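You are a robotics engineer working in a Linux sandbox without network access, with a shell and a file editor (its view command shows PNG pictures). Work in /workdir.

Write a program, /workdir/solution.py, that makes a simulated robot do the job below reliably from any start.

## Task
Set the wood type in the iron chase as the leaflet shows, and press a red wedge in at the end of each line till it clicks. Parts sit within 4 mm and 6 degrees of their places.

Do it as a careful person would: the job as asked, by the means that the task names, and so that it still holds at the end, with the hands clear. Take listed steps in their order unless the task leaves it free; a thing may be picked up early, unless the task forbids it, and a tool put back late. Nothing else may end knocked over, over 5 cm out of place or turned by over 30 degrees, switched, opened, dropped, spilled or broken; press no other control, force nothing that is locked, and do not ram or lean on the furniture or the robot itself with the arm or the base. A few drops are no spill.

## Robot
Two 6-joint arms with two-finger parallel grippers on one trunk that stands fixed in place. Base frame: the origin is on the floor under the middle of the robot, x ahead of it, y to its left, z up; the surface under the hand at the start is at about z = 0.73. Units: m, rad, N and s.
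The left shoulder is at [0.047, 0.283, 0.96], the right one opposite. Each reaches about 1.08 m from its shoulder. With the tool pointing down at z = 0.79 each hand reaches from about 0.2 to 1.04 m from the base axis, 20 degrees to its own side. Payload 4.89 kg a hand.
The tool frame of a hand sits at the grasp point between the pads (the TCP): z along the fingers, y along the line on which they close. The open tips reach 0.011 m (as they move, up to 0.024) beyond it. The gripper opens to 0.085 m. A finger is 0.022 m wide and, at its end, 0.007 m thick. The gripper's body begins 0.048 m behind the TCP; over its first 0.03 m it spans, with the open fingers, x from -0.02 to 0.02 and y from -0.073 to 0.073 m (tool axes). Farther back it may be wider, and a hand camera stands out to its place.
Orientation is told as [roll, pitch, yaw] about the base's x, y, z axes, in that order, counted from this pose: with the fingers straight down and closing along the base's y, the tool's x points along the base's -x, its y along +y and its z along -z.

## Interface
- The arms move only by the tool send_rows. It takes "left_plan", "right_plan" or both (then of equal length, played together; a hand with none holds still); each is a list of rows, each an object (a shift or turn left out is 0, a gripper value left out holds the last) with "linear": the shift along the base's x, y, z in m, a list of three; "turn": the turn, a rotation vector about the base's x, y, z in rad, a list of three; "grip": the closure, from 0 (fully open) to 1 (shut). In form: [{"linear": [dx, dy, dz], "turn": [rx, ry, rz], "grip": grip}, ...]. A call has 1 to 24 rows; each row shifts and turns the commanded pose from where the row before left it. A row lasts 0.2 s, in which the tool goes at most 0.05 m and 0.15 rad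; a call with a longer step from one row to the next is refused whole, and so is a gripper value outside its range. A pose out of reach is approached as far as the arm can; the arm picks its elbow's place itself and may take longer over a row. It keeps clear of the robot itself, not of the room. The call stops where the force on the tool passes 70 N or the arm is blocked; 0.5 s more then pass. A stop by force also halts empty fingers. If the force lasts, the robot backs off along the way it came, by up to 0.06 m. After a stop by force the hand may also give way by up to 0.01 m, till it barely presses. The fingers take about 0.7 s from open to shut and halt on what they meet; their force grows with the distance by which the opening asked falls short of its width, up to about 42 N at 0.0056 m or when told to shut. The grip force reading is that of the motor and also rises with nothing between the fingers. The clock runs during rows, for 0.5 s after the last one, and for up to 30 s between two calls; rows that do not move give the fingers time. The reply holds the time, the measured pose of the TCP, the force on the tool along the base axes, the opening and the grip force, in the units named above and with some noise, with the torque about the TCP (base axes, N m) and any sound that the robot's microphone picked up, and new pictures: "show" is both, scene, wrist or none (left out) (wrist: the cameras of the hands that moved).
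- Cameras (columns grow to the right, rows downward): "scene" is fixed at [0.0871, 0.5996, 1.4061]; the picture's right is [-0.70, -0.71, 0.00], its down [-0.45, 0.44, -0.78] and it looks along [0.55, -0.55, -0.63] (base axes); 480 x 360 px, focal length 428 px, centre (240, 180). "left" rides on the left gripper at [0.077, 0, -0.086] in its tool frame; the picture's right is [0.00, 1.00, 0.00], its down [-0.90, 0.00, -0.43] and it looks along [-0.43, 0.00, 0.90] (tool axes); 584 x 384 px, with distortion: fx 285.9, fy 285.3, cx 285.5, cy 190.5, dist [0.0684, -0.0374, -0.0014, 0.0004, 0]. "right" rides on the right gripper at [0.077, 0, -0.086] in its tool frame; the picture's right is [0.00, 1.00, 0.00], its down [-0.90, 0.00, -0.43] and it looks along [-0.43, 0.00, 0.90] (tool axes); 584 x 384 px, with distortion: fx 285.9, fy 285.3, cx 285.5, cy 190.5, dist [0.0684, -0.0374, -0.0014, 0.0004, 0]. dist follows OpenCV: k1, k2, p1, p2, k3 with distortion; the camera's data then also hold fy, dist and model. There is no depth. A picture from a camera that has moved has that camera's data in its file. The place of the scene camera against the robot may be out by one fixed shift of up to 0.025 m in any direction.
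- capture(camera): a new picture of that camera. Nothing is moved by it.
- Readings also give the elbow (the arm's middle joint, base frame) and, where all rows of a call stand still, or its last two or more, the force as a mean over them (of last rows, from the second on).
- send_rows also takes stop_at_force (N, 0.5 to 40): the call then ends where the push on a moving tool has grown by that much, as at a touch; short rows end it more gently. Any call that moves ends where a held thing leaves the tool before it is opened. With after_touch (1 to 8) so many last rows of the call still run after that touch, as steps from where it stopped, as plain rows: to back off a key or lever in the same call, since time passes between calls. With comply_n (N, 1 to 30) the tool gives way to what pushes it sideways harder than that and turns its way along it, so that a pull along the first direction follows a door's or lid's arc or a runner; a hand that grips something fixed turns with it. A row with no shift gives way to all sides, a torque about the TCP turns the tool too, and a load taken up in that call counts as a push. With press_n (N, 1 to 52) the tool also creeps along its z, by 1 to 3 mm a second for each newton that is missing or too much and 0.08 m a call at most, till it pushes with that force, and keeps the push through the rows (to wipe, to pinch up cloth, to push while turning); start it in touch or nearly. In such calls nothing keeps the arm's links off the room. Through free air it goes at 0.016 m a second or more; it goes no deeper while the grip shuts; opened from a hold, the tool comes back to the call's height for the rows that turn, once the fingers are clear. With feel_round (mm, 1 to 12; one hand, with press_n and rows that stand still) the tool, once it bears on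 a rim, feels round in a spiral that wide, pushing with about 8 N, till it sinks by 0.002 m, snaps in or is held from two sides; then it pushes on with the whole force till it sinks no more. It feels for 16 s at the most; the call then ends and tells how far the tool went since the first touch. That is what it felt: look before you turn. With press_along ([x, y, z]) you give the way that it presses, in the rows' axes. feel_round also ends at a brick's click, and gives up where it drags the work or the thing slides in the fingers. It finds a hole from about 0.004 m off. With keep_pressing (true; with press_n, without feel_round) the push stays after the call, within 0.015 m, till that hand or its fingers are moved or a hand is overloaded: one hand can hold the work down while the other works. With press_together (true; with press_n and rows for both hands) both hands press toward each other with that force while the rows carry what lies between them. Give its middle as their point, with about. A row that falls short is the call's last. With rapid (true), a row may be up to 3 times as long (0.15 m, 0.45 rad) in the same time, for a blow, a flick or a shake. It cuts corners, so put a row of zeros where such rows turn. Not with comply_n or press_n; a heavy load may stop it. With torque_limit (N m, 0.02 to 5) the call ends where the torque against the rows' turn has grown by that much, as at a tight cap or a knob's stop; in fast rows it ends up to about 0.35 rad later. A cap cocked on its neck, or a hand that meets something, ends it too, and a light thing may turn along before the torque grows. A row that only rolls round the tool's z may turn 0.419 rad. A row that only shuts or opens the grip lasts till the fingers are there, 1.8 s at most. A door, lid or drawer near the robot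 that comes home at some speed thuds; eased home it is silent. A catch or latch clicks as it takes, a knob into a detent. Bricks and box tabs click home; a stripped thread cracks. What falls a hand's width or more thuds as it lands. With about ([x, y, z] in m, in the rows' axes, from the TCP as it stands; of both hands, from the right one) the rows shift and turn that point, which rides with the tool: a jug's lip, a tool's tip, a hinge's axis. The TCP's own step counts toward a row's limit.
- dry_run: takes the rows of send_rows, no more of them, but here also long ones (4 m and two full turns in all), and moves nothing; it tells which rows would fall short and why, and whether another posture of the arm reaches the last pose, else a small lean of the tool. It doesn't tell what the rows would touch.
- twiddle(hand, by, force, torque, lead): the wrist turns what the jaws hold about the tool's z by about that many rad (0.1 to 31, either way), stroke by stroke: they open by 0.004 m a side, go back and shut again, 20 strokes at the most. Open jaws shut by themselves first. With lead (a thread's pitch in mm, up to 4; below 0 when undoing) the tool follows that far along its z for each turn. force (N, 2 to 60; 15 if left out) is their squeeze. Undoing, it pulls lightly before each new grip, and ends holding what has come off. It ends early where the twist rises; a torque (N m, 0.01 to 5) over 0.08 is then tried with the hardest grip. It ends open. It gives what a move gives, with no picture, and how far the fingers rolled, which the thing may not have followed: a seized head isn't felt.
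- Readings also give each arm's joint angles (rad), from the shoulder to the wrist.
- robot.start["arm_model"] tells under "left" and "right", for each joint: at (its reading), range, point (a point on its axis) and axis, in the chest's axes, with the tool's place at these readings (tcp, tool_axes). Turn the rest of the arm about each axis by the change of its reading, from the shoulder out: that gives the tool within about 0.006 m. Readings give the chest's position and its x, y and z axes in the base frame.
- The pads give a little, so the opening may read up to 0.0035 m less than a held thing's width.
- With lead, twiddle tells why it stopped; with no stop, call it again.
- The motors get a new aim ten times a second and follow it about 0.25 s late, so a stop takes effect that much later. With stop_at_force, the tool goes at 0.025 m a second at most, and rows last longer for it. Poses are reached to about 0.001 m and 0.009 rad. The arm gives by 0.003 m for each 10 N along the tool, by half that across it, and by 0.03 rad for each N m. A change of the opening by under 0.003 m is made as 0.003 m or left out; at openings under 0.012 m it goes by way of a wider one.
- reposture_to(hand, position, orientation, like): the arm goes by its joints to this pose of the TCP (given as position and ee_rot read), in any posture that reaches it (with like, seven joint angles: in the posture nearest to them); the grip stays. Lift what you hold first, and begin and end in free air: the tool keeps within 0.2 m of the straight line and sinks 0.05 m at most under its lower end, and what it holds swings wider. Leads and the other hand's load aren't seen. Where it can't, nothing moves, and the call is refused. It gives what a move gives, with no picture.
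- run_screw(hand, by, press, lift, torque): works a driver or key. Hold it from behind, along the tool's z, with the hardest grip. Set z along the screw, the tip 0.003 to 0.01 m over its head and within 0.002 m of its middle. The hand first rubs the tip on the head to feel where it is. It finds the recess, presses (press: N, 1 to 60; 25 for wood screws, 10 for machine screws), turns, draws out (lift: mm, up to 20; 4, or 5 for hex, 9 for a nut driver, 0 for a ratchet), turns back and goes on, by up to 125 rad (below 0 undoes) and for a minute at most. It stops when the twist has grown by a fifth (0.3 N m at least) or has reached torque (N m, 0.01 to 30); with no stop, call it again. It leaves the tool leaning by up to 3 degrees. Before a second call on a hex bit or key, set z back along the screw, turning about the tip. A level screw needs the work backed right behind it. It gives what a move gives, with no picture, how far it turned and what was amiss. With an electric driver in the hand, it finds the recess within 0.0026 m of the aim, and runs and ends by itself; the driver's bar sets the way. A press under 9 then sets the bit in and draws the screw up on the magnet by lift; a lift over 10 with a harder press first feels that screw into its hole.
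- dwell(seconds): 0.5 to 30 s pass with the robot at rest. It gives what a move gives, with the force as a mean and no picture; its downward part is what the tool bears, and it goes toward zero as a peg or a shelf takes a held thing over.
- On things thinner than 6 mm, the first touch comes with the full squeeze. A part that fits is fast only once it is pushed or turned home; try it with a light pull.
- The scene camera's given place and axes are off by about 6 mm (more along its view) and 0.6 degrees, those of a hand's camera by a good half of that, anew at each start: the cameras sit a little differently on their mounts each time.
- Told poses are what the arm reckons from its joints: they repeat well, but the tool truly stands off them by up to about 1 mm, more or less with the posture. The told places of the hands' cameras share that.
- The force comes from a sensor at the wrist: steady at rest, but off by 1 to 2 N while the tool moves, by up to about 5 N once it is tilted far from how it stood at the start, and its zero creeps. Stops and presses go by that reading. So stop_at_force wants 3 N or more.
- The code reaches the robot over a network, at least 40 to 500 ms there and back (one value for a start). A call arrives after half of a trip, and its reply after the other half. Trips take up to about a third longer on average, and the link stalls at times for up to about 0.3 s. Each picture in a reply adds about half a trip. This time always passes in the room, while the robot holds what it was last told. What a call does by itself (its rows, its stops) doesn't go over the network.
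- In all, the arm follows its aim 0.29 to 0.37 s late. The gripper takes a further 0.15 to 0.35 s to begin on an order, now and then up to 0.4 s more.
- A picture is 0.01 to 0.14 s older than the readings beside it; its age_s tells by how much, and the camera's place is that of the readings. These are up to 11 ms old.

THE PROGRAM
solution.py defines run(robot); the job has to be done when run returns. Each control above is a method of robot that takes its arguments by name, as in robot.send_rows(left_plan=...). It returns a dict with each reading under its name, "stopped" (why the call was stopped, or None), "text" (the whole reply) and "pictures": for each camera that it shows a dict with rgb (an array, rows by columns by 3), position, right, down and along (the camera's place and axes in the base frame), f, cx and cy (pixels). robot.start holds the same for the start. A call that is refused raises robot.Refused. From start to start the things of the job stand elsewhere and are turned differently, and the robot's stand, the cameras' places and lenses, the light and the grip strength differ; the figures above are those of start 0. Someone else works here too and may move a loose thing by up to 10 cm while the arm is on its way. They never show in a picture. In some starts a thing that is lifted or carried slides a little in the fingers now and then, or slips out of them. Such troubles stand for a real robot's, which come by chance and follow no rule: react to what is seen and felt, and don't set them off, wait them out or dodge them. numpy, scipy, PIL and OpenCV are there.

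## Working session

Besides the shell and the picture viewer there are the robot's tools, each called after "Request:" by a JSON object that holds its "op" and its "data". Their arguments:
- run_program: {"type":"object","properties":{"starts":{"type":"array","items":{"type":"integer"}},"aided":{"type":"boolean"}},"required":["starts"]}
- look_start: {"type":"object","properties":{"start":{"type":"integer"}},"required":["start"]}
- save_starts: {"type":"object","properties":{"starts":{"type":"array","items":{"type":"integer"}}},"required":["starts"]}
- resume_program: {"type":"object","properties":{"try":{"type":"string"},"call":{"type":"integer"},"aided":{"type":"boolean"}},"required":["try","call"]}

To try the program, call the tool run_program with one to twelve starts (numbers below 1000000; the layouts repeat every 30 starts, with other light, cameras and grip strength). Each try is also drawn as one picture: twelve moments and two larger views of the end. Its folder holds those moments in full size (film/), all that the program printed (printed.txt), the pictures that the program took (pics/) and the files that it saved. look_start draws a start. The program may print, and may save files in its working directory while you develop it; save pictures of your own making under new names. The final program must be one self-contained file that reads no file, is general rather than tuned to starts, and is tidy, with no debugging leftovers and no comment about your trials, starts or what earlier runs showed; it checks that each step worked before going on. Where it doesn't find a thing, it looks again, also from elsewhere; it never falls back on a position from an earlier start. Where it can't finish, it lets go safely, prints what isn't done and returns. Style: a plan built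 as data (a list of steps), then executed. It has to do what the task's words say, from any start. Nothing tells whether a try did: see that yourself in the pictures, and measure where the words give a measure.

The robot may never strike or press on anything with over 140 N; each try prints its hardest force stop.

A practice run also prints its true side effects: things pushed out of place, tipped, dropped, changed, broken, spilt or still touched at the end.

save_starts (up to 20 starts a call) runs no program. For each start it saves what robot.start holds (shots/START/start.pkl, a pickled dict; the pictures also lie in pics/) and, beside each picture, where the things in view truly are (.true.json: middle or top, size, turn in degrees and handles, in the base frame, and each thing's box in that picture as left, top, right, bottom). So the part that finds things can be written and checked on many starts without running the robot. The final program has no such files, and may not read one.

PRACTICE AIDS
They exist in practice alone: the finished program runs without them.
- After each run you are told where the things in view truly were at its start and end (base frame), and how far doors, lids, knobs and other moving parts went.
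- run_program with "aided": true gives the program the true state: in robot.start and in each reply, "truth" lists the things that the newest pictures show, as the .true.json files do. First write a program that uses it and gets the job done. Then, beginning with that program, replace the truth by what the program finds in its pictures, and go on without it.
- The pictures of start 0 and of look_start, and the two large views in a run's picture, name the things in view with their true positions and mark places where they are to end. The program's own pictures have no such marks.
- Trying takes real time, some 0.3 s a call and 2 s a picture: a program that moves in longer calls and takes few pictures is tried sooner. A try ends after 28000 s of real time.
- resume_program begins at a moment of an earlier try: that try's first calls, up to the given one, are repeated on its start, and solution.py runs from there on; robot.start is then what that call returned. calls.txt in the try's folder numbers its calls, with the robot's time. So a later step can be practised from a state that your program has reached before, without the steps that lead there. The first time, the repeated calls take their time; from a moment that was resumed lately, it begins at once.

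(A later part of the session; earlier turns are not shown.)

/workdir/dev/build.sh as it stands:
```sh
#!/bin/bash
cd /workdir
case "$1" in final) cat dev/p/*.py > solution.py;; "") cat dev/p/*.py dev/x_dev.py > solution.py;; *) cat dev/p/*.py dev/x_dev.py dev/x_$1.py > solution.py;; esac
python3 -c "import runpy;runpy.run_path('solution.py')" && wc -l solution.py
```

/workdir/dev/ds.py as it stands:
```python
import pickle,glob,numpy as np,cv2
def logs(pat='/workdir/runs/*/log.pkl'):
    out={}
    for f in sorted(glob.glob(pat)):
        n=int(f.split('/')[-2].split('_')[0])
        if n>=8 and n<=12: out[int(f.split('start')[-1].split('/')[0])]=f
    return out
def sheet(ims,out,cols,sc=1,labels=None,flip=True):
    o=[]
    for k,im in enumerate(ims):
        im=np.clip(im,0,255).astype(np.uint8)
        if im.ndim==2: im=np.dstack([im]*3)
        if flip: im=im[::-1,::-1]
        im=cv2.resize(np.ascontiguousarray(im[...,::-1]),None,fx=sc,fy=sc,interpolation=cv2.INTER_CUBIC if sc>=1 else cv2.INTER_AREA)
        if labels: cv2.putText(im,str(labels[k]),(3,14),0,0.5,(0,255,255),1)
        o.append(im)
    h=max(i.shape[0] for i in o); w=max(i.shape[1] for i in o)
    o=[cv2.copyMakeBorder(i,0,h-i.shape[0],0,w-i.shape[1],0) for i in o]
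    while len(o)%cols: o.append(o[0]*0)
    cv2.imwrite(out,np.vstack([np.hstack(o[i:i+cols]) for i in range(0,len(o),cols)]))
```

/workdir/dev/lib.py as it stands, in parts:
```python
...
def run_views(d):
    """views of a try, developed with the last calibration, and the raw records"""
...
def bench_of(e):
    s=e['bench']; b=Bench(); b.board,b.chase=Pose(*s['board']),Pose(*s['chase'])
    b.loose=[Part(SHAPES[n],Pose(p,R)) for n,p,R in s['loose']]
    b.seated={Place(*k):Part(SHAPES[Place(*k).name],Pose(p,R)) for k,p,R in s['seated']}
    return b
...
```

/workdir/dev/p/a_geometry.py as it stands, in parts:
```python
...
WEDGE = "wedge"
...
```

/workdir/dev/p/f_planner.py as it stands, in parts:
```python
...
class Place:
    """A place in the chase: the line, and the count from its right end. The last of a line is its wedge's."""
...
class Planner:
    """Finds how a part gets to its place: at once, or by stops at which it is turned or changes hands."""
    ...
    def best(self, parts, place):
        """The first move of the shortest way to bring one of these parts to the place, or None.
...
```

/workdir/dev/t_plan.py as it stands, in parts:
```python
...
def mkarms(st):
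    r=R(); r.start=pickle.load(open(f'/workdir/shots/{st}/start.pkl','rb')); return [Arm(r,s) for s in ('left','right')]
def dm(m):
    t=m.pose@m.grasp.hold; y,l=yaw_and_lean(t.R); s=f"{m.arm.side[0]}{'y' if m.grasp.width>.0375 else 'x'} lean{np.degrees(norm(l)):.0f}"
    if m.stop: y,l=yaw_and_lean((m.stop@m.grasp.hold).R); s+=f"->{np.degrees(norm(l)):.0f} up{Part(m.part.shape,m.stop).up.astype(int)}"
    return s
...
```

```bash
cd /workdir; cat dev/p/g_job.py
```

```text
# ---------------------------------------------------------------------------------------------------- the job

# Points that the left arm looks at, in the board's frame, and its heading; the right arm's are their mirror images.
SURVEYS = [[(-0.09, 0.35, 0), (0.09, 0.35, 0), (0.11, 0.28, 1.5), (0.09, 0.17, 0), (-0.09, 0.17, 0), (-0.02, 0.02, 0),
            (0.11, 0.04, -1.5)],
           [(-0.16, 0.4, 0.8), (0, 0.42, 1.5), (0.1, 0.3, -1.5), (0.02, 0.25, 0), (-0.16, 0.22, -0.8), (0, 0.1, -1.5),
            (0.12, 0.02, 0), (-0.16, 0.03, 0)]]
# Headings for the three pictures of a close look, each with two more to fall back on; looks take these sets in turn.
HEADINGS = [[(-2.1, -1.7, -1.3), (0, 0.4, -0.4), (2.1, 1.7, 1.3)],
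            [(-1.7, -2.1, -1.3), (0.4, 0, -0.4), (2.4, 2.0, 1.5)],
            [(-2.4, -2.0, -1.5), (-0.4, 0, 0.4), (1.7, 2.1, 1.3)]]
ENTRY_GAP, RELEASE_PLAY = 3 * MM, 5 * MM


class Job:
    """The robot at work. A step either returns with its work checked or raises a Mishap."""

    def __init__(self, robot):
        self.arms = [Arm(robot, side) for side in ("left", "right")]
        self.bench, self.arm, self.held, self.trusted = Bench(), self.arms[0], None, None
        self.planner = Planner(self.bench, self.arms)
        self.surveys, self.headings = itertools.cycle(SURVEYS), itertools.cycle(HEADINGS)

    # ---- moving

    def use(self, arm):
        """Makes this the working arm, with the other one out of the way."""
        for other in self.arms:
            if other is not arm and norm(other.tool.p - other.rest.p) > 0.02:
                self.arm = other
                self.travel(other.rest)
        self.arm = arm

    def travel(self, goal, **options):
        """Takes the tool to a pose, over everything on the bench but no higher than that needs."""
        arm, body = self.arm, hand_boxes(0, max(self.arm.gap, options.get("gap", 0)))
        if self.held:
            load = Part(self.held.part.shape, self.held.grasp.hold.inverse())
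            body = np.concatenate([body, np.array([[load.pose.p], [np.abs(load.pose.R) @ load.half]])], 1)
        obstacles = self.bench.boxes() if self.bench.chase else []
        for rise in (0, 0.01, 0.02, 0.04, 0.07, 0.12):
            ends = arm.raised(arm.tool, rise), arm.raised(goal, rise)
            way = way_between(*ends, 15 * MM)
            if clearances(obstacles, way, [body] * len(way)).min() > 6 * MM:
                break
        if not arm.move(*ends, goal, step=0.03 if self.held else 0.045, **options):
            raise Mishap(f"the {arm.side} arm was stopped on its way: {arm.reply['stopped']}", arm.tool.p)
        if norm(arm.tool.p - goal.p) > 8 * MM or np.sum(arm.tool.R * goal.R) < 2.99:
            raise Mishap(f"the {arm.side} arm did not get where it was sent")

    def creep(self, goal, step, force):
        """Goes straight and slowly to a pose unless it touches something; tells whether it got there."""
        arrived = self.arm.move(goal, step=step, stop_at_force=force)
        self.check_grip()
        return arrived

    def check_grip(self):
        if self.held and not -4.5 * MM < self.arm.gap - self.held.grasp.width < 2 * MM:
            raise Mishap(f"the {self.held.part.name} is not between the fingers as it should be", self.arm.tool.p)

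    def withdraw(self, distance, **options):
        if not self.arm.move(self.arm.tool.moved(-distance * self.arm.tool.R[:, 2]), step=0.02, **options):
            raise Mishap("the hand was stopped as it drew back", self.arm.tool.p)

    # ---- looking

    def viewpoint(self, arm, point, distance, yaw):
        """A pose with room round it from which the arm sees the point, as upright as its reach allows, or None."""
        body, obstacles = hand_boxes(0, FULL_GAP), self.bench.boxes() if self.bench.chase else []
        for lean, farther in itertools.product(np.arange(0, 0.85, 0.08), (0, 0.04)):
            pose = arm.viewpoint(point, distance + farther, yaw, lean)
            if arm.reaches(pose) and pose.p[2] > BOARD_TOP + 0.055 and clearances(obstacles, [pose], [body])[0] > 8 * MM:
                return pose
        return None

    def look(self, poses):
        views = []
        for pose in filter(None, poses):
            self.travel(pose, gap=FULL_GAP, look=True)
            views.append(self.arm.view())
        return views

    def look_round(self, point):
        """Close pictures of a point from three sides."""
        self.use(min(self.arms, key=lambda arm: norm(point - arm.base) - 0.06 * (arm is self.arm)))
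        point = np.r_[point[:2], self.bench.board.p[2]]
        sides = [(self.viewpoint(self.arm, point - 0.035 * turn(yaw * Z) @ X, 0.185, yaw) for yaw in yaws)
                 for yaws in next(self.headings)]
        return self.look([next(filter(None, side), None) for side in sides])

    def find_board(self):
        """Looks over the bench from above till the mat is found."""
        views = []
        for x, y in ((0.74, 0.22), (0.55, 0.4), (0.9, 0.45), (0.9, 0.05)):
            for arm in self.arms:
                self.use(arm)
                views += self.look([self.viewpoint(arm, np.array([x, y * arm.sign, BOARD_TOP]), 0.45, 0)])
                calibrate_on_pads(arm.camera, [view for view in views if view.camera is arm.camera])
            if self.bench.find_board(views, level_pose(0.7, 0, BOARD_TOP, 0), 0.5, 0.6, 5 * MM):
                return self.bench.find_chase(views)
        raise Mishap("the board is not to be seen")

    def survey(self):
        """Pictures the whole board with both hands, calibrates on them and takes stock."""
        views, points = [], next(self.surveys)
        for arm in sorted(self.arms, key=lambda arm: arm is not self.arm):
            self.use(arm)
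            own = self.look([self.viewpoint(arm, self.bench.board((x, y * arm.sign, 0)), 0.245, yaw * arm.sign)
                             for x, y, yaw in points])
            if not self.bench.parts:
                calibrate_on_pads(arm.camera, own)
            views += own
        if not self.bench.find_board(views, self.bench.board, 0.12, 0.15, 2 * MM):
            raise Mishap("the board is not where it was")
        self.bench.find_chase(views)
        if not self.bench.calibrate(views):
            raise Mishap("the pictures of the board and the chase do not agree")
        self.bench.strays = []
        self.review(views)

    def review(self, views, close_to=None):
        """Takes stock from the pictures, then looks closely at all that is not plainly an upright letter."""
        def close_views(point):
            return views if close_to is not None and norm((point - close_to)[:2]) < 0.03 else self.look_round(point)

        bench, known = self.bench, len(self.bench.strays)
        bench.take_stock(views)
        cases = [(part, part.pose.p) for part in bench.doubtful()]
        for point in bench.strays[known:] if bench.missing() else ():
            if (all(part.distance(point) > 8 * MM for part in bench.parts)
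                    and all(norm(point - other) > 28 * MM for _, other in cases)):
                cases.append((None, point))
        bench.inspect([(part, point, close_views(point)) for part, point in cases])

    def search(self, point):
        """Looks again round a point, and over the whole board if that loses a part."""
        missing = self.bench.missing().total() - (self.held is not None)
        self.held = None
        self.review(self.look_round(point), point)
        if self.bench.missing().total() > missing:
            self.survey()

    # ---- handling

    def confirm(self, move):
        """Checks in the picture from over a part that it and what is round it are as believed, and corrects its pose."""
        bench, view, part = self.bench, self.arm.view(), move.part
        patches = bench.patches([view], part.pose.p, part)
        freedom = (ON_THE_LEVEL,) if part.flat else (ACROSS_THE_PICTURE, view.eye.R)
        seen = refit(Part(part.shape, move.pose), patches, *freedom)
        if not seen.shown or norm(seen.pose.p - part.pose.p) > 6 * MM:
            raise Mishap(f"the {part.name} is not where it was", part.pose.p)
        if part.upright and part.name != WEDGE and seen.misfit < FAIR_FIT:
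            best = max((rate(Part(SHAPES[name], pose), patches, 1) for name in LETTERS
                        for pose in (seen.pose, seen.pose @ HALF_TURN)), key=lambda other: other.gain)
            if best.gain > seen.gain + 0.02 * seen.area:
                bench.replace(part, best)
                raise Mishap(f"what was taken for the {part.name} reads otherwise from close by", part.pose.p)
        part.pose = move.pose = seen.pose
        if bench.traces([view], part.pose.p, 55 * MM).strongest() is not None:
            raise Mishap(f"something new lies near the {part.name}", part.pose.p)

    def pick(self, move):
        arm, part, grasp = move.arm, move.part, move.grasp
        self.use(arm)
        tool, part.inspected = move.pose @ grasp.hold, False
        self.travel(tool.moved(-APPROACH * tool.R[:, 2]), gap=grasp.opening, look=True)
        try:
            self.confirm(move)
        except Mishap:
            doubted, self.trusted = self.trusted, part.pose.p
            if doubted is None or norm(doubted - part.pose.p) > 3 * MM or part not in self.bench.loose:
                raise
        tool, self.trusted = move.pose @ grasp.hold, None
        self.planner.failed.append((arm, tool))
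        if not (self.creep(tool.moved(-12 * MM * tool.R[:, 2]), 5 * MM, 8) and self.creep(tool, 2.5 * MM, 8)):
            raise Mishap(f"the fingers met something on their way to the {part.name}", part.pose.p)
        arm.set_gap(0)
        self.held = move
        self.bench.replace(part, None)
        self.check_grip()
        arm.move(arm.tool.moved(LIFT * Z), step=0.012)
        self.check_grip()
        self.planner.failed.pop()

    def carry(self, pose):
        """Brings the held part to a pose and sees how it now sits in the fingers; gives the picture."""
        arm, move = self.arm, self.held
        self.travel(pose @ move.grasp.hold, look=True)
        self.check_grip()
        view, part = arm.view(), Part(move.part.shape, arm.tool @ move.grasp.hold.inverse())
        seen = refit(part, self.bench.patches([view], part.pose.p, part), IN_THE_FINGERS, arm.tool.R)
        hold = seen.pose.inverse() @ arm.tool
        if seen.shown:
            turned = np.sum(hold.R * move.grasp.hold.R) < 2.99
            hold = hold if turned else Pose(seen.pose.p, part.pose.R).inverse() @ arm.tool
            move.grasp = Grasp(hold, move.grasp.width, move.grasp.opening, 0)
        return view, seen

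    def let_go(self, play):
        self.arm.set_gap(self.held.grasp.width + play)
        self.held = None

    def stand(self, stop):
        """Stands the held part on a free spot."""
        bench, move = self.bench, self.held
        view, seen = self.carry(stop.moved(LIFT * Z))
        traces = bench.traces([view], stop.p, 40 * MM)
        traces.explain(seen)
        if seen.shown and traces.strongest() is not None:
            bench.strays.append(traces.strongest())
            raise Mishap("something lies on the spot that was free", stop.p)
        tool = stop @ move.grasp.hold
        if self.creep(tool.moved(8 * MM * Z), 5 * MM, 6):
            self.creep(tool.moved(-12 * MM * Z), 1.5 * MM, 4)
        if self.arm.tool.p[2] > tool.p[2] + 14 * MM:
            bench.strays.append(stop.p)
            raise Mishap(f"the {move.part.name} met something over the free spot", stop.p)
        self.let_go(move.grasp.opening - move.grasp.width)
        self.withdraw(APPROACH)
        if move.part.upright and abs(stop.R[2, 2] - 1) < 1e-6:
            move.part.pose = stop
            bench.replace(None, move.part)
        else:
            self.review(self.look_round(stop.p), stop.p)

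    def insert(self, place):
        """Lowers the held part into its pocket beside the one before it, and pushes a letter up to that."""
        bench, arm = self.bench, self.arm
        before = bench.seated.get(Place(place.line, place.index - 1))
        slack = 0 if before is None else bench.chase.local(before.pose.p)[1] - bench.chase.local(
            Place(place.line, place.index - 1).pose(bench.chase).p)[1]
        entry = 0 if place.name == WEDGE else ENTRY_GAP + max(slack, 0)
        view, seen = self.carry(place.pose(bench.chase).moved(entry * bench.chase.R[:, 1] + (TYPE_HEIGHT + 9 * MM) * Z))
        if not seen.shown or seen.tilt > 0.2:
            raise Mishap(f"the {place.name} sits askew in the fingers")
        bench.loose.append(seen)
        tracked = bench.track_chase(view)
        bench.replace(seen, None)
        if not tracked:
            raise Mishap("the chase is not where it was", bench.chase.p)
        home = place.pose(bench.chase) @ self.held.grasp.hold
        floor = 1.5 * MM if place.name == WEDGE else 0.4 * MM
        for x, y in ((0, 0), (1.3, 0), (-1.3, 0), (0, 2), (0, -2), (2.6, 1), (-2.6, 1)):
            tool = home.moved(bench.chase.R @ (x * MM, entry + y * MM, 0))
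            if self.creep(tool.moved((POCKET_DEPTH + 2.5 * MM) * Z), 5 * MM, 6):
                for force in (5, 4):
                    if self.creep(tool.moved(floor * Z), 1.5 * MM, force) or arm.tool.p[2] < home.p[2] + 4 * MM:
                        break
            if arm.tool.p[2] < home.p[2] + 5 * MM:
                break
            arm.move(arm.tool.moved(8 * MM * Z), step=5 * MM)
        else:
            raise Mishap(f"the {place.name} does not go into the chase", bench.chase.p)
        if place.name != WEDGE:
            along = bench.chase.R[:, 1]
            self.creep(arm.tool.moved(((home.p - arm.tool.p) @ along - 0.3 * MM) * along), 0.6 * MM, 4)
        self.let_go(RELEASE_PLAY)
        self.withdraw(APPROACH, look=True)
        seen = bench.seen_in(place, [arm.view()])
        if not (seen.shown and place.holds(seen, bench.chase)):
            raise Mishap(f"the {place.name} does not sit in its place", home.p)
        bench.seated[place] = seen

    def put_down(self):
        """Lowers what the hand still holds onto whatever is right below, and lets go."""
        if self.held:
            self.arm.move(self.arm.tool.at_height(BOARD_TOP), step=4 * MM, stop_at_force=5)
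            self.let_go(8 * MM)
            self.withdraw(APPROACH)

    def put_aside(self):
        """Stands what the hand holds on a free spot."""
        arm, move = self.arm, self.held
        arm.move(arm.tool.moved(LIFT * Z), step=0.012)
        move.grasp = Grasp(move.grasp.hold, arm.gap, arm.gap + 8 * MM, 0)
        move.part.pose = arm.tool @ move.grasp.hold.inverse()
        spots = [(spot, merit) for spot, merit in self.planner.free_spots(move.part, [arm])
                 if all(norm(spot - point) > 45 * MM for point in self.bench.strays)]
        for stop, _, _ in self.planner.stops(move.part, [(move.grasp, 0)], move.part.up[None], spots, -5 * MM):
            if self.planner.can_work(arm, stop @ move.grasp.hold):
                return self.stand(stop)
        return self.put_down()

    def recover(self, mishap):
        """Frees the hand and looks at where things went wrong."""
        arm, move = self.arm, self.held
        if move:
            arm.set_gap(0)
            lifted = norm(arm.tool.p - (move.pose @ move.grasp.hold).p) > 15 * MM
            if arm.gap > 10 * MM and (lifted or abs(arm.gap - move.grasp.width) < 4.5 * MM):
                self.put_aside()
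            else:
                arm.set_gap(move.grasp.opening)
        if arm.tool.p[2] < BOARD_TOP + 0.06:
            self.withdraw(APPROACH)
        if mishap.point is not None and self.bench.chase:
            self.search(mishap.point)
        self.held = None

    # ---- steps

    def take_stock(self):
        self.find_board()
        self.survey()
        if self.bench.missing():
            self.survey()

    def set_part(self, place):
        """Brings a part of the right kind to its place, by as many stops as it needs."""
        for _ in range(6):
            parts = [part for part in self.bench.loose if part.name == place.name]
            for part in parts:
                if place.holds(part, self.bench.chase):
                    self.bench.replace(part, None)
                    self.bench.seated[place] = part
                    return None
            move = self.planner.best(list(filter(self.bench.on_chase, self.bench.loose)) or parts, place)
            if move is None:
                self.planner.failed.clear()
                for part in self.bench.loose:
                    part.inspected = False
                self.survey()
                raise Mishap(f"there is no {place.name} that a hand can take")
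            self.pick(move)
            if move.stop is None:
                return self.insert(place)
            self.stand(move.stop)
        raise Mishap(f"the {place.name} does not come to stand upright within reach")

    def press_wedge(self, place):
        """Presses a wedge down with the shut fingers, harder and harder, till it clicks."""
        arm, wedge = self.arm, self.bench.seated[place]
        if not self.clicked():
            top = wedge.pose.at_height(wedge.top + tip_length(0)).moved(3.5 * MM * self.bench.chase.R[:, 1])
            tool = Pose(top.p, hand_turn(np.pi / 2 * np.sign(yaw_and_lean(arm.tool.R)[0]) + self.bench.chase.yaw))
            self.travel(tool.moved(20 * MM * Z), gap=0)
            self.creep(tool, 2 * MM, 5)
            for force in (20, 35, 50):
                if not self.clicked():
                    arm.send([{"linear": [0, 0, 0]}] * 4, press_n=force)
            self.withdraw(APPROACH)
        if not self.clicked():
            raise Mishap(f"{place} did not click")

    def clicked(self):
        return any(sound in self.arm.heard for sound in ("snap", "click"))

    def lock_line(self, place):
        if place not in self.bench.seated:
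            for arm in self.arms:
                arm.heard = ""
            self.set_part(place)
        self.press_wedge(place)

    def check_forme(self):
        """Looks at the finished chase from two sides and names what does not stand in its place."""
        self.use(min(self.arms, key=lambda arm: norm(self.bench.chase.p - arm.base)))
        views = self.look([self.viewpoint(self.arm, self.bench.chase((x, 0, 0.02)), 0.2, 0) for x in (-0.04, 0.04)])
        fits = {place: self.bench.seen_in(place, views) for place in self.bench.seated}
        wrong = [str(place) for place, seen in fits.items() if not (seen.shown and place.holds(seen, self.bench.chase))]
        if wrong:
            raise Mishap("out of place in the chase: " + ", ".join(wrong))

    def clear_hands(self):
        for self.arm in sorted(self.arms, key=lambda arm: arm is not self.arm):
            self.travel(self.arm.home, gap=FULL_GAP)


@dataclass(frozen=True)
class Step:
    text: str
    action: object
    args: tuple = ()
    tries: int = 3


LETTER_PLACES = [Place(line, index) for line, word in enumerate(WORDS) for index in range(len(word))]
WEDGE_PLACES = [Place(line, len(word)) for line, word in enumerate(WORDS)]
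PLAN = [Step("find the board, the chase and the parts", Job.take_stock),
        *[Step(f"set {place}", Job.set_part, (place,), tries=10) for place in LETTER_PLACES],
        *[Step(f"press in {place}", Job.lock_line, (place,), tries=10) for place in WEDGE_PLACES],
        Step("check the finished forme", Job.check_forme, tries=1)]


def attempt(robot, job, action, *args):
    """Does an action; gives None, or the Mishap that ended it."""
    try:
        action(job, *args)
    except Mishap as mishap:
        return mishap
    except robot.Refused as refusal:
        return Mishap(f"the robot refused a move: {refusal}")
    return None


def carry_out(robot, job, step):
    """Tries a step till it works, recovering from each mishap; tells whether it did."""
    for _ in range(step.tries):
        mishap = attempt(robot, job, step.action, *step.args)
        if mishap is None:
            return True
        for _ in range(3):
            if mishap:
                print(f"{step.text}: {mishap}")
                mishap = attempt(robot, job, Job.recover, mishap)
        attempt(robot, job, Job.put_down)
    return False


def run(robot):
    job = Job(robot)
    for number, step in enumerate(PLAN):
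        if not carry_out(robot, job, step):
            print("Not done:", "; ".join(step.text for step in PLAN[number:]))
            break
    else:
        print("The three lines are set and their wedges have clicked.")
    attempt(robot, job, Job.clear_hands)
```

```bash
cd /workdir; cat dev/t_k.py; cat dev/sum.py; cat dev/lib.py; dev/build.sh drop; cd dev; time python3 t_k.py
```

```text
from lib import *
from t_plan import mkarms,dm
V,E=run_views('016_start17'); b=bench_of(E[190]); pl=Planner(b,mkarms(17)); part=[p for p in b.loose if p.name==WEDGE][0]; place=Place(2,5)
print(dd(part),b.board.local(part.pose.p),b.chase.local(part.pose.p))
ups=np.array([X,-X,Y,-Y]); opts=[(part.pose,g,g.merit) for g in moving_grasps(part.shape,part.pose,ups)]
R=pl.ranked(part,opts,0.0013); print(len(opts),len(R))
seen=[]
for _,g,m in R:
    if all(np.sum(g.hold.R*o.hold.R)<2.999 for o in seen):
        seen.append(g); T=part.pose@g.hold; y,l=yaw_and_lean(T.R); up=ups[np.argmin(ups@g.hold.R[:,2])]
        stood=Pose(np.abs(up)@part.half*Z,turn(turn_between(up,Z)))@g.hold
        print('w%.0f yaw%.0f lean'%(g.width*1000,np.degrees(y)),np.degrees(l),'m%.2f'%m,'ground %.1f'%(1000*clearances([box_in(Pose(np.zeros(3)),(-1,-1,-1),(1,1,0))],[stood],[g.boxes])[0]),[pl.can_work(a,T) for a in pl.arms],up)
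print(pl.free_spots(part,pl.arms))
import sys,re,glob
# anomalies of tries: sum.py 013
for d in sorted(sum([glob.glob(f'/workdir/runs/{a}*') for a in sys.argv[1:]],[])):
    print('=====',d.split('/')[-1])
    try: L=open(d+'/dev.txt').read().split('\n')
    except Exception as e: print(e); continue
    for l in L:
        s=re.sub(r'stopped in row.*','STOP',l).replace("{'stop_at_force': ",'s').replace('  ',' ')
        m=re.search(r'misfit ([\d.]+|inf)',l); show=False
        if 'FORCED' in l or 'MISHAP' in l or 'TRAVEL' in l or 'cpu' in l: show=True
        elif ' stock ' in l: s=re.sub(r"'\w0:0\.[01]\d@\[[^\]]*\]y-?\d+',? ?",'.',s); show=True
        elif 'inspect' in l: show=not re.search(r' \w0:0\.[01]',l)
        elif 'PLAN' in l: show='->' in l or 'lean0 ' not in l or re.search(r'clear(-|[012]\.)',l)
        elif 'edges' in l: show=float(re.search(r'share ([\d.]+)',l)[1])<0.6
        elif m:
            v=[float(x) for x in re.findall(r'-?\d+\.\d*',l.split('shift')[1])]; show=float(m[1])>0.3 or max(map(abs,v[:3]))>2.2 or max(map(abs,v[3:]))>3.5
        elif 'STOP' in s: show=not re.search(r's4\} want \[ ?-?0\.\d? +-\d',s)
        elif 'press_n' in l: show='snap' not in l
        elif re.search(r'thud|crack|knock',l): show=True
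        if show: print(s[:230])
import sys,pickle,time,glob,os
os.environ.setdefault('OMP_NUM_THREADS','1'); os.environ.setdefault('OPENBLAS_NUM_THREADS','1')
sys.path.insert(0,'/workdir/dev')
from ds import *
for f in sorted(glob.glob('/workdir/dev/p/*.py')): exec(compile(open(f).read(),f,'exec'))
np.set_printoptions(precision=2,suppress=True,linewidth=220)
cv2.setNumThreads(1)
def raw(st):
    D=pickle.load(open(logs()[st],'rb')); cams={'left':Camera(),'right':Camera()}; vs=[]
    for e in D['log']:
        v=View(e['pic'],cams[e['side']],Pose(e['p'],e['R']),e['gap']); v.side=e['side']; v.tag=e['tag']; v.truth=e['truth'] or []; vs.append(v)
    return vs,cams
def load(st):
    vs,cams=raw(st); x,w=pickle.load(open(f'/workdir/dev/cal/{st}.pkl','rb'))
    for s in cams: cams[s].mount,cams[s].white=w[s]
    for v in vs: v.develop()
    b=Bench(); b.board,b.chase=level_pose(*x[0]),level_pose(*x[1])
    return vs,b
def nm(t): return WEDGE if 'wedge' in t['name'] else t['name'][7].upper()
def run_views(d):
    """views of a try, developed with the last calibration, and the raw records"""
    d=glob.glob(f'/workdir/runs/{d}*')[0]; E=pickle.load(open(d+'/views.pkl','rb')); cams={}
    for e in E: cams[e['side']]=Camera(e['mount'],e['white'])
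    class L:
        def __getitem__(s,i):
            if isinstance(i,slice): return [s[k] for k in range(*i.indices(len(E)))]
            e=E[i]; return View({**e['pic'],'rgb':cv2.imdecode(e['pic']['rgb'],1)},cams[e['side']],Pose(e['p'],e['R']),e['gap'])
    return L(),E
def bench_of(e):
    s=e['bench']; b=Bench(); b.board,b.chase=Pose(*s['board']),Pose(*s['chase'])
    b.loose=[Part(SHAPES[n],Pose(p,R)) for n,p,R in s['loose']]
    b.seated={Place(*k):Part(SHAPES[Place(*k).name],Pose(p,R)) for k,p,R in s['seated']}
    return b
def crops(views,point,half=45,zoom=3):
    out=[]
    for v in views:
        u=v.project(np.array(point,float)); im=cv2.getRectSubPix(v.rgb.astype(np.uint8),(2*half,2*half),tuple(map(float,u)))
        out.append(cv2.resize(im,None,fx=zoom,fy=zoom,interpolation=cv2.INTER_CUBIC))
    return np.hstack(out)[...,::-1]
def dd(p): return p and f"{p.name[:1]}{np.degrees(p.tilt):.0f} mis{p.misfit:.2f} gain{p.gain:.0f} area{p.area:.0f} @{np.round(p.pose.p*1000,1).tolist()} y{np.degrees(p.pose.yaw):.0f} up{np.round(p.pose.R[2],2)}"
1875 solution.py
w180 misinf gain0 area0 @[801.9, 168.2, 751.8] y-9 up[-0. -0. -1.] [ 0.12 -0.01  0.01] [ 0.11 -0.01  0.01]
1624 28
w38 yaw171 lean [ -5.26 -34.6    0.  ] m1.68 ground -24.9 [False, False] [-1. -0. -0.]
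w38 yaw-9 lean [ -5.26 -34.6    0.  ] m1.68 ground -7.4 [True, True] [-1. -0. -0.]
[(array([0.79, 0.02, 0.74]), np.float64(0.3984174978635183)), (array([0.74, 0.02, 0.74]), np.float64(0.3862938538773917)), (array([0.79, 0.33, 0.74]), np.float64(0.38495149903315345)), (array([0.74, 0.33, 0.74]), np.float64(0.37375172342469987)), (array([0.69, 0.02, 0.74]), np.float64(0.36129951220923395)), (array([ 0.77, -0.02,  0.74]), np.float64(0.35557458384557494)), (array([0.69, 0.33, 0.74]), np.float64(0.35032119088416086)), (array([ 0.72, -0.02,  0.74]), np.float64(0.3411508210044864)), (array([0.79, 0.38, 0.74]), np.float64(0.3343640361482396)), (array([0.64, 0.02, 0.74]), np.float64(0.32773490963170754))]
real	0m0.747s
user	0m0.607s
sys	0m0.136s
```

```bash
cd /workdir/dev; cat > t_l.py <<'E'
from lib import *
from t_plan import mkarms,dm
V,E=run_views('016_start17'); b=bench_of(E[190]); pl=Planner(b,mkarms(17)); part=[p for p in b.loose if p.name==WEDGE][0]; place=Place(2,5)
for i in range(4):
    t=time.time(); m=pl.best([part],place); print(dm(m) if m else None,time.time()-t)
    if not m or m.stop is None: break
    part.pose=m.stop
E
cat t_plan.py | head -30; python3 t_l.py
```

```text
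from lib import *
class R: pass
def mkarms(st):
    r=R(); r.start=pickle.load(open(f'/workdir/shots/{st}/start.pkl','rb')); return [Arm(r,s) for s in ('left','right')]
def dm(m):
    t=m.pose@m.grasp.hold; y,l=yaw_and_lean(t.R); s=f"{m.arm.side[0]}{'y' if m.grasp.width>.0375 else 'x'} lean{np.degrees(norm(l)):.0f}"
    if m.stop: y,l=yaw_and_lean((m.stop@m.grasp.hold).R); s+=f"->{np.degrees(norm(l)):.0f} up{Part(m.part.shape,m.stop).up.astype(int)}"
    return s
if __name__=='__main__':
  for st in map(int,sys.argv[1:]):
    vs,b=load(st); b.loose=[Part(SHAPES[n],Pose(p,R_)) for n,p,R_,_ in pickle.load(open(f'cal/{st}_parts.pkl','rb'))]
    pl=Planner(b,mkarms(st)); out=[]; T0=time.time()
    for place in [Place(l,i) for l in range(3) for i in range(5)]+[Place(l,5) for l in range(3)]:
        seq=[]
        for k in range(5):
            t0=time.time(); m=pl.best([p for p in b.loose if p.name==place.name],place); dt=time.time()-t0
            if not m: seq.append('NONE'); break
            c=clearances(b.boxes(but=m.part),[m.pose@m.grasp.hold],[m.grasp.boxes])[0]
            if m.stop or c<0.0025 or seq or m.part.tilt>.1: seq.append(f'{np.degrees(m.part.tilt):.0f}deg '+dm(m)+f' c{c*1000:.1f} {dt:.1f}s')
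            if m.stop: b.replace(m.part,Part(m.part.shape,m.stop))
            else: b.replace(m.part,None); b.seated[place]=Part(m.part.shape,place.pose(b.chase)); break
        if seq: out.append(f'   {place.name}: '+' ; '.join(seq))
    print(st,'%.0fs'%(time.time()-T0)); print('\n'.join(out))
ly lean0->0 up[ 0  0 -1] 0.6046507358551025
rx lean35->55 up[0 1 0] 0.5397512912750244
lx lean45->45 up[0 0 1] 0.14553332328796387
ry lean0 0.05533576011657715
```

Request:
{"op": "run_program", "data": {"starts": [19,22,23,25], "aided": true}}

```text
start 19: the program ran to its end; ended at 1564 s after 491 calls; force stops 0; side effects: none; picture: runs/017_start19/film.png
truly, at the start (base frame, m): letter c block middle [0.582, -0.208, 0.754], turned -74.0 degrees; letter a block middle [0.569, 0.461, 0.754], turned 167.0 degrees; letter r block middle [0.779, 0.416, 0.754], turned -93.0 degrees; letter d block middle [0.674, 0.291, 0.754], turned -154.0 degrees; letter s block middle [0.535, -0.004, 0.748], turned -86.0 degrees; letter c block middle [0.808, -0.113, 0.754], turned -12.0 degrees; letter o block middle [0.779, -0.03, 0.754], turned -91.0 degrees; letter i block middle [0.575, 0.372, 0.754], turned -75.0 degrees; letter n block middle [0.727, -0.221, 0.754], turned 3.0 degrees; letter b block middle [0.723, 0.419, 0.754], turned -27.0 degrees; letter o block middle [0.779, 0.28, 0.754], turned -93.0 degrees; letter o block middle [0.704, -0.03, 0.754], turned -88.0 degrees; letter k block middle [0.704, -0.098, 0.754], turned -92.0 degrees; letter s block middle [0.799, -0.215, 0.754], turned 65.0 degrees; red wedge middle [0.617, 0.324, 0.752], turned 101.0 degrees; red wedge middle [0.654, -0.205, 0.752], turned 169.0 degrees
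truly, at the end (base frame, m): letter c block middle [0.748, 0.061, 0.76], turned -90.0 degrees; letter a block middle [0.748, 0.089, 0.76], turned -90.0 degrees; letter r block middle [0.748, 0.118, 0.76], turned -90.0 degrees; letter d block middle [0.748, 0.145, 0.76], turned -90.0 degrees; letter s block middle [0.694, 0.164, 0.76], turned 90.0 degrees; letter c block middle [0.694, 0.066, 0.76], turned -90.0 degrees; letter o block middle [0.64, 0.117, 0.76], turned 90.0 degrees; letter i block middle [0.694, 0.115, 0.76], turned 90.0 degrees; letter n block middle [0.694, 0.138, 0.76], turned -90.0 degrees; letter s block middle [0.748, 0.169, 0.76], turned 90.0 degrees; letter b block middle [0.64, 0.06, 0.76], turned -90.0 degrees; letter o block middle [0.694, 0.093, 0.76], turned 90.0 degrees; letter o block middle [0.64, 0.087, 0.76], turned -90.0 degrees; letter k block middle [0.64, 0.146, 0.76], turned -90.0 degrees; letter s block middle [0.64, 0.171, 0.76], turned -90.0 degrees; red wedge middle [0.748, 0.19, 0.758], turned -90.0 degrees
truly, parts that move: numbering press knob turns from 0 (shut) to 18 (open) degrees: -0 at the start, -0 to -0 on the way, -0 at the end; postage printer print key slides from 0 (shut) to 3 (open) mm: -0 at the start, -0 to -0 on the way, -0 at the end; library seal press lever turns from 0 (shut) to 26 (open) degrees: -0 at the start, -0 to -0 on the way, -0 at the end; sleeve heat sealer bar turns from 0 (shut) to 24 (open) degrees: -0 at the start, -0 to -0 on the way, -0 at the end
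set the S of CARDS: forced drop
set the C of COINS: forced drop
set the I of COINS: something new lies near the I
set the I of COINS: forced drop
set the N of COINS: forced drop
set the S of COINS: forced drop
set the O of BOOKS: forced drop
press in the wedge of COINS: forced drop
The three lines are set and their wedges have clicked.

start 22: the program ran to its end; ended at 1783 s after 450 calls; force stops 0; side effects: none; picture: runs/017_start22/film.png
truly, at the start (base frame, m): letter c block middle [0.717, -0.119, 0.754], turned 52.0 degrees; letter a block middle [0.569, 0.37, 0.742], turned -149.0 degrees; letter r block middle [0.829, 0.466, 0.754], turned -93.0 degrees; letter d block middle [0.733, 0.321, 0.754], turned 163.0 degrees; letter s block middle [0.773, -0.106, 0.754], turned 25.0 degrees; letter c block middle [0.829, -0.048, 0.754], turned -87.0 degrees; letter o block middle [0.847, 0.002, 0.754], turned 63.0 degrees; letter i block middle [0.674, 0.352, 0.754], turned -67.0 degrees; letter n block middle [0.827, -0.172, 0.754], turned 95.0 degrees; letter s block middle [0.829, 0.398, 0.754], turned -94.0 degrees; letter b block middle [0.756, 0.483, 0.754], turned 160.0 degrees; letter o block middle [0.845, 0.35, 0.754], turned 31.0 degrees; letter o block middle [0.771, 0.023, 0.754], turned 148.0 degrees; letter k block middle [0.754, -0.048, 0.754], turned -92.0 degrees; letter s block middle [0.853, -0.094, 0.754], turned -180.0 degrees; red wedge middle [0.691, 0.406, 0.752], turned -174.0 degrees
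truly, at the end (base frame, m): letter c block middle [0.797, 0.111, 0.76], turned -90.0 degrees; letter a block middle [0.798, 0.139, 0.76], turned -90.0 degrees; letter r block middle [0.798, 0.168, 0.76], turned -90.0 degrees; letter d block middle [0.798, 0.195, 0.76], turned -90.0 degrees; letter s block middle [0.773, -0.106, 0.754], turned 25.0 degrees; letter c block middle [0.744, 0.116, 0.76], turned -90.0 degrees; letter o block middle [0.847, 0.002, 0.754], turned 63.0 degrees; letter i block middle [0.743, 0.183, 0.755], turned 172.0 degrees; letter n block middle [0.827, -0.172, 0.754], turned 95.0 degrees; letter s block middle [0.798, 0.219, 0.76], turned 90.0 degrees; letter b block middle [0.756, 0.483, 0.754], turned 160.0 degrees; letter o block middle [0.846, 0.35, 0.754], turned 30.0 degrees; letter o block middle [0.744, 0.143, 0.76], turned -90.0 degrees; letter k block middle [0.754, -0.048, 0.754], turned -92.0 degrees; letter s block middle [0.853, -0.094, 0.754], turned -180.0 degrees; red wedge middle [0.691, 0.406, 0.752], turned -174.0 degrees
set the R of CARDS: the left arm was stopped on its way: stopped in row 5 (left hand): the held thing left the tool; the commanded pose is now the measured one
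set the O of COINS: the O is not between the fingers as it should be
set the I of COINS: forced drop
set the I of COINS: there is no I that a hand can take
set the I of COINS: there is no I that a hand can take
set the I of COINS: there is no I that a hand can take
set the I of COINS: there is no I that a hand can take
set the I of COINS: there is no I that a hand can take
set the I of COINS: there is no I that a hand can take
set the I of COINS: there is no I that a hand can take
set the I of COINS: there is no I that a hand can take
set the I of COINS: there is no I that a hand can take
Not done: set the I of COINS; set the N of COINS; set the S of COINS; set the B of BOOKS; set the O of BOOKS; set the O of BOOKS; set the K of BOOKS; set the S of BOOKS; press in the wedge of CARDS; press in the wedge of COINS; press in the wedge of BOOKS; check the finished forme

start 23: the program ran to its end; ended at 3139 s after 832 calls; force stops 0; side effects: none; picture: runs/017_start23/film.png
truly, at the start (base frame, m): letter c block middle [0.536, -0.336, 0.749], turned -2.0 degrees; letter a block middle [0.536, 0.212, 0.754], turned -9.0 degrees; letter r block middle [0.732, 0.292, 0.754], turned -89.0 degrees; letter d block middle [0.662, 0.161, 0.754], turned 58.0 degrees; letter s block middle [0.518, -0.271, 0.754], turned 147.0 degrees; letter c block middle [0.729, -0.198, 0.754], turned -87.0 degrees; letter o block middle [0.729, -0.13, 0.754], turned -91.0 degrees; letter i block middle [0.528, 0.267, 0.754], turned 131.0 degrees; letter n block middle [0.68, -0.271, 0.754], turned 111.0 degrees; letter s block middle [0.71, 0.341, 0.754], turned -45.0 degrees; letter b block middle [0.733, 0.239, 0.754], turned -118.0 degrees; letter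 o block middle [0.729, 0.18, 0.754], turned -93.0 degrees; letter o block middle [0.641, -0.115, 0.754], turned -180.0 degrees; letter k block middle [0.632, -0.191, 0.754], turned -164.0 degrees; letter s block middle [0.575, -0.219, 0.754], turned 124.0 degrees; red wedge middle [0.591, 0.202, 0.752], turned 87.0 degrees
truly, at the end (base frame, m): letter c block middle [0.644, -0.034, 0.76], turned -90.0 degrees; letter a block middle [0.698, -0.011, 0.76], turned -90.0 degrees; letter r block middle [0.698, 0.018, 0.76], turned -90.0 degrees; letter d block middle [0.698, 0.045, 0.76], turned -90.0 degrees; letter s block middle [0.698, 0.069, 0.76], turned -90.0 degrees; letter c block middle [0.698, -0.039, 0.76], turned -90.0 degrees; letter o block middle [0.59, 0.017, 0.76], turned -90.0 degrees; letter i block middle [0.644, 0.015, 0.76], turned 90.0 degrees; letter n block middle [0.644, 0.037, 0.76], turned -90.0 degrees; letter s block middle [0.644, 0.064, 0.76], turned 90.0 degrees; letter b block middle [0.59, -0.04, 0.76], turned -90.0 degrees; letter o block middle [0.59, -0.013, 0.76], turned 90.0 degrees; letter o block middle [0.644, -0.007, 0.76], turned -90.0 degrees; letter k block middle [0.59, 0.046, 0.76], turned -90.0 degrees; letter s block middle [0.59, 0.071, 0.76], turned -90.0 degrees; red wedge middle [0.59, 0.092, 0.758], turned -90.0 degrees
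set the D of CARDS: forced drop
set the C of COINS: forced drop
set the O of COINS: forced drop
set the S of COINS: forced drop
set the B of BOOKS: the B sits askew in the fingers
set the B of BOOKS: forced drop
set the K of BOOKS: forced drop
set the K of BOOKS: there is no K that a hand can take
set the K of BOOKS: there is no K that a hand can take
set the K of BOOKS: there is no K that a hand can take
set the K of BOOKS: there is no K that a hand can take
set the K of BOOKS: there is no K that a hand can take
set the K of BOOKS: there is no K that a hand can take
set the K of BOOKS: there is no K that a hand can take
set the K of BOOKS: there is no K that a hand can take
set the S of BOOKS: something new lies near the S
press in the wedge of BOOKS: forced drop
The three lines are set and their wedges have clicked.

start 25: the program ran to its end; ended at 1052 s after 378 calls; force stops 0; side effects: none; picture: runs/017_start25/film.png
truly, at the start (base frame, m): letter c block middle [0.677, -0.183, 0.754], turned -7.0 degrees; letter a block middle [0.702, 0.219, 0.754], turned -90.0 degrees; letter r block middle [0.908, 0.359, 0.754], turned -91.0 degrees; letter d block middle [0.804, 0.23, 0.754], turned -88.0 degrees; letter s block middle [0.853, -0.233, 0.754], turned 16.0 degrees; letter c block middle [0.909, -0.146, 0.754], turned -24.0 degrees; letter o block middle [0.879, -0.08, 0.754], turned -91.0 degrees; letter i block middle [0.621, 0.325, 0.742], turned 124.0 degrees; letter n block middle [0.671, -0.267, 0.754], turned 106.0 degrees; letter s block middle [0.879, 0.298, 0.754], turned -94.0 degrees; letter b block middle [0.827, 0.375, 0.754], turned 161.0 degrees; letter o block middle [0.879, 0.23, 0.754], turned -93.0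 degrees; letter o block middle [0.804, -0.08, 0.754], turned -88.0 degrees; letter k block middle [0.784, -0.136, 0.754], turned 164.0 degrees; letter s block middle [0.783, -0.251, 0.754], turned -4.0 degrees; red wedge middle [0.739, 0.408, 0.752], turned -33.0 degrees
truly, at the end (base frame, m): letter c block middle [0.848, 0.011, 0.76], turned -90.0 degrees; letter a block middle [0.848, 0.039, 0.76], turned -90.0 degrees; letter r block middle [0.848, 0.068, 0.76], turned -90.0 degrees; letter d block middle [0.848, 0.094, 0.76], turned -90.0 degrees; letter s block middle [0.74, 0.121, 0.76], turned -90.0 degrees; letter c block middle [0.794, 0.016, 0.76], turned -90.0 degrees; letter o block middle [0.74, 0.067, 0.76], turned -90.0 degrees; letter i block middle [0.794, 0.064, 0.76], turned 90.0 degrees; letter n block middle [0.794, 0.087, 0.76], turned 90.0 degrees; letter s block middle [0.848, 0.118, 0.76], turned -90.0 degrees; letter b block middle [0.74, 0.01, 0.76], turned -90.0 degrees; letter o block middle [0.74, 0.037, 0.76], turned -90.0 degrees; letter o block middle [0.794, 0.042, 0.76], turned -90.0 degrees; letter k block middle [0.74, 0.096, 0.76], turned -90.0 degrees; letter s block middle [0.794, 0.114, 0.76], turned 90.0 degrees; red wedge middle [0.74, 0.142, 0.758], turned -90.0 degrees
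set the C of COINS: forced drop
set the I of COINS: forced drop
set the O of BOOKS: forced drop
press in the wedge of CARDS: forced drop
press in the wedge of BOOKS: forced drop
The three lines are set and their wedges have clicked.
```

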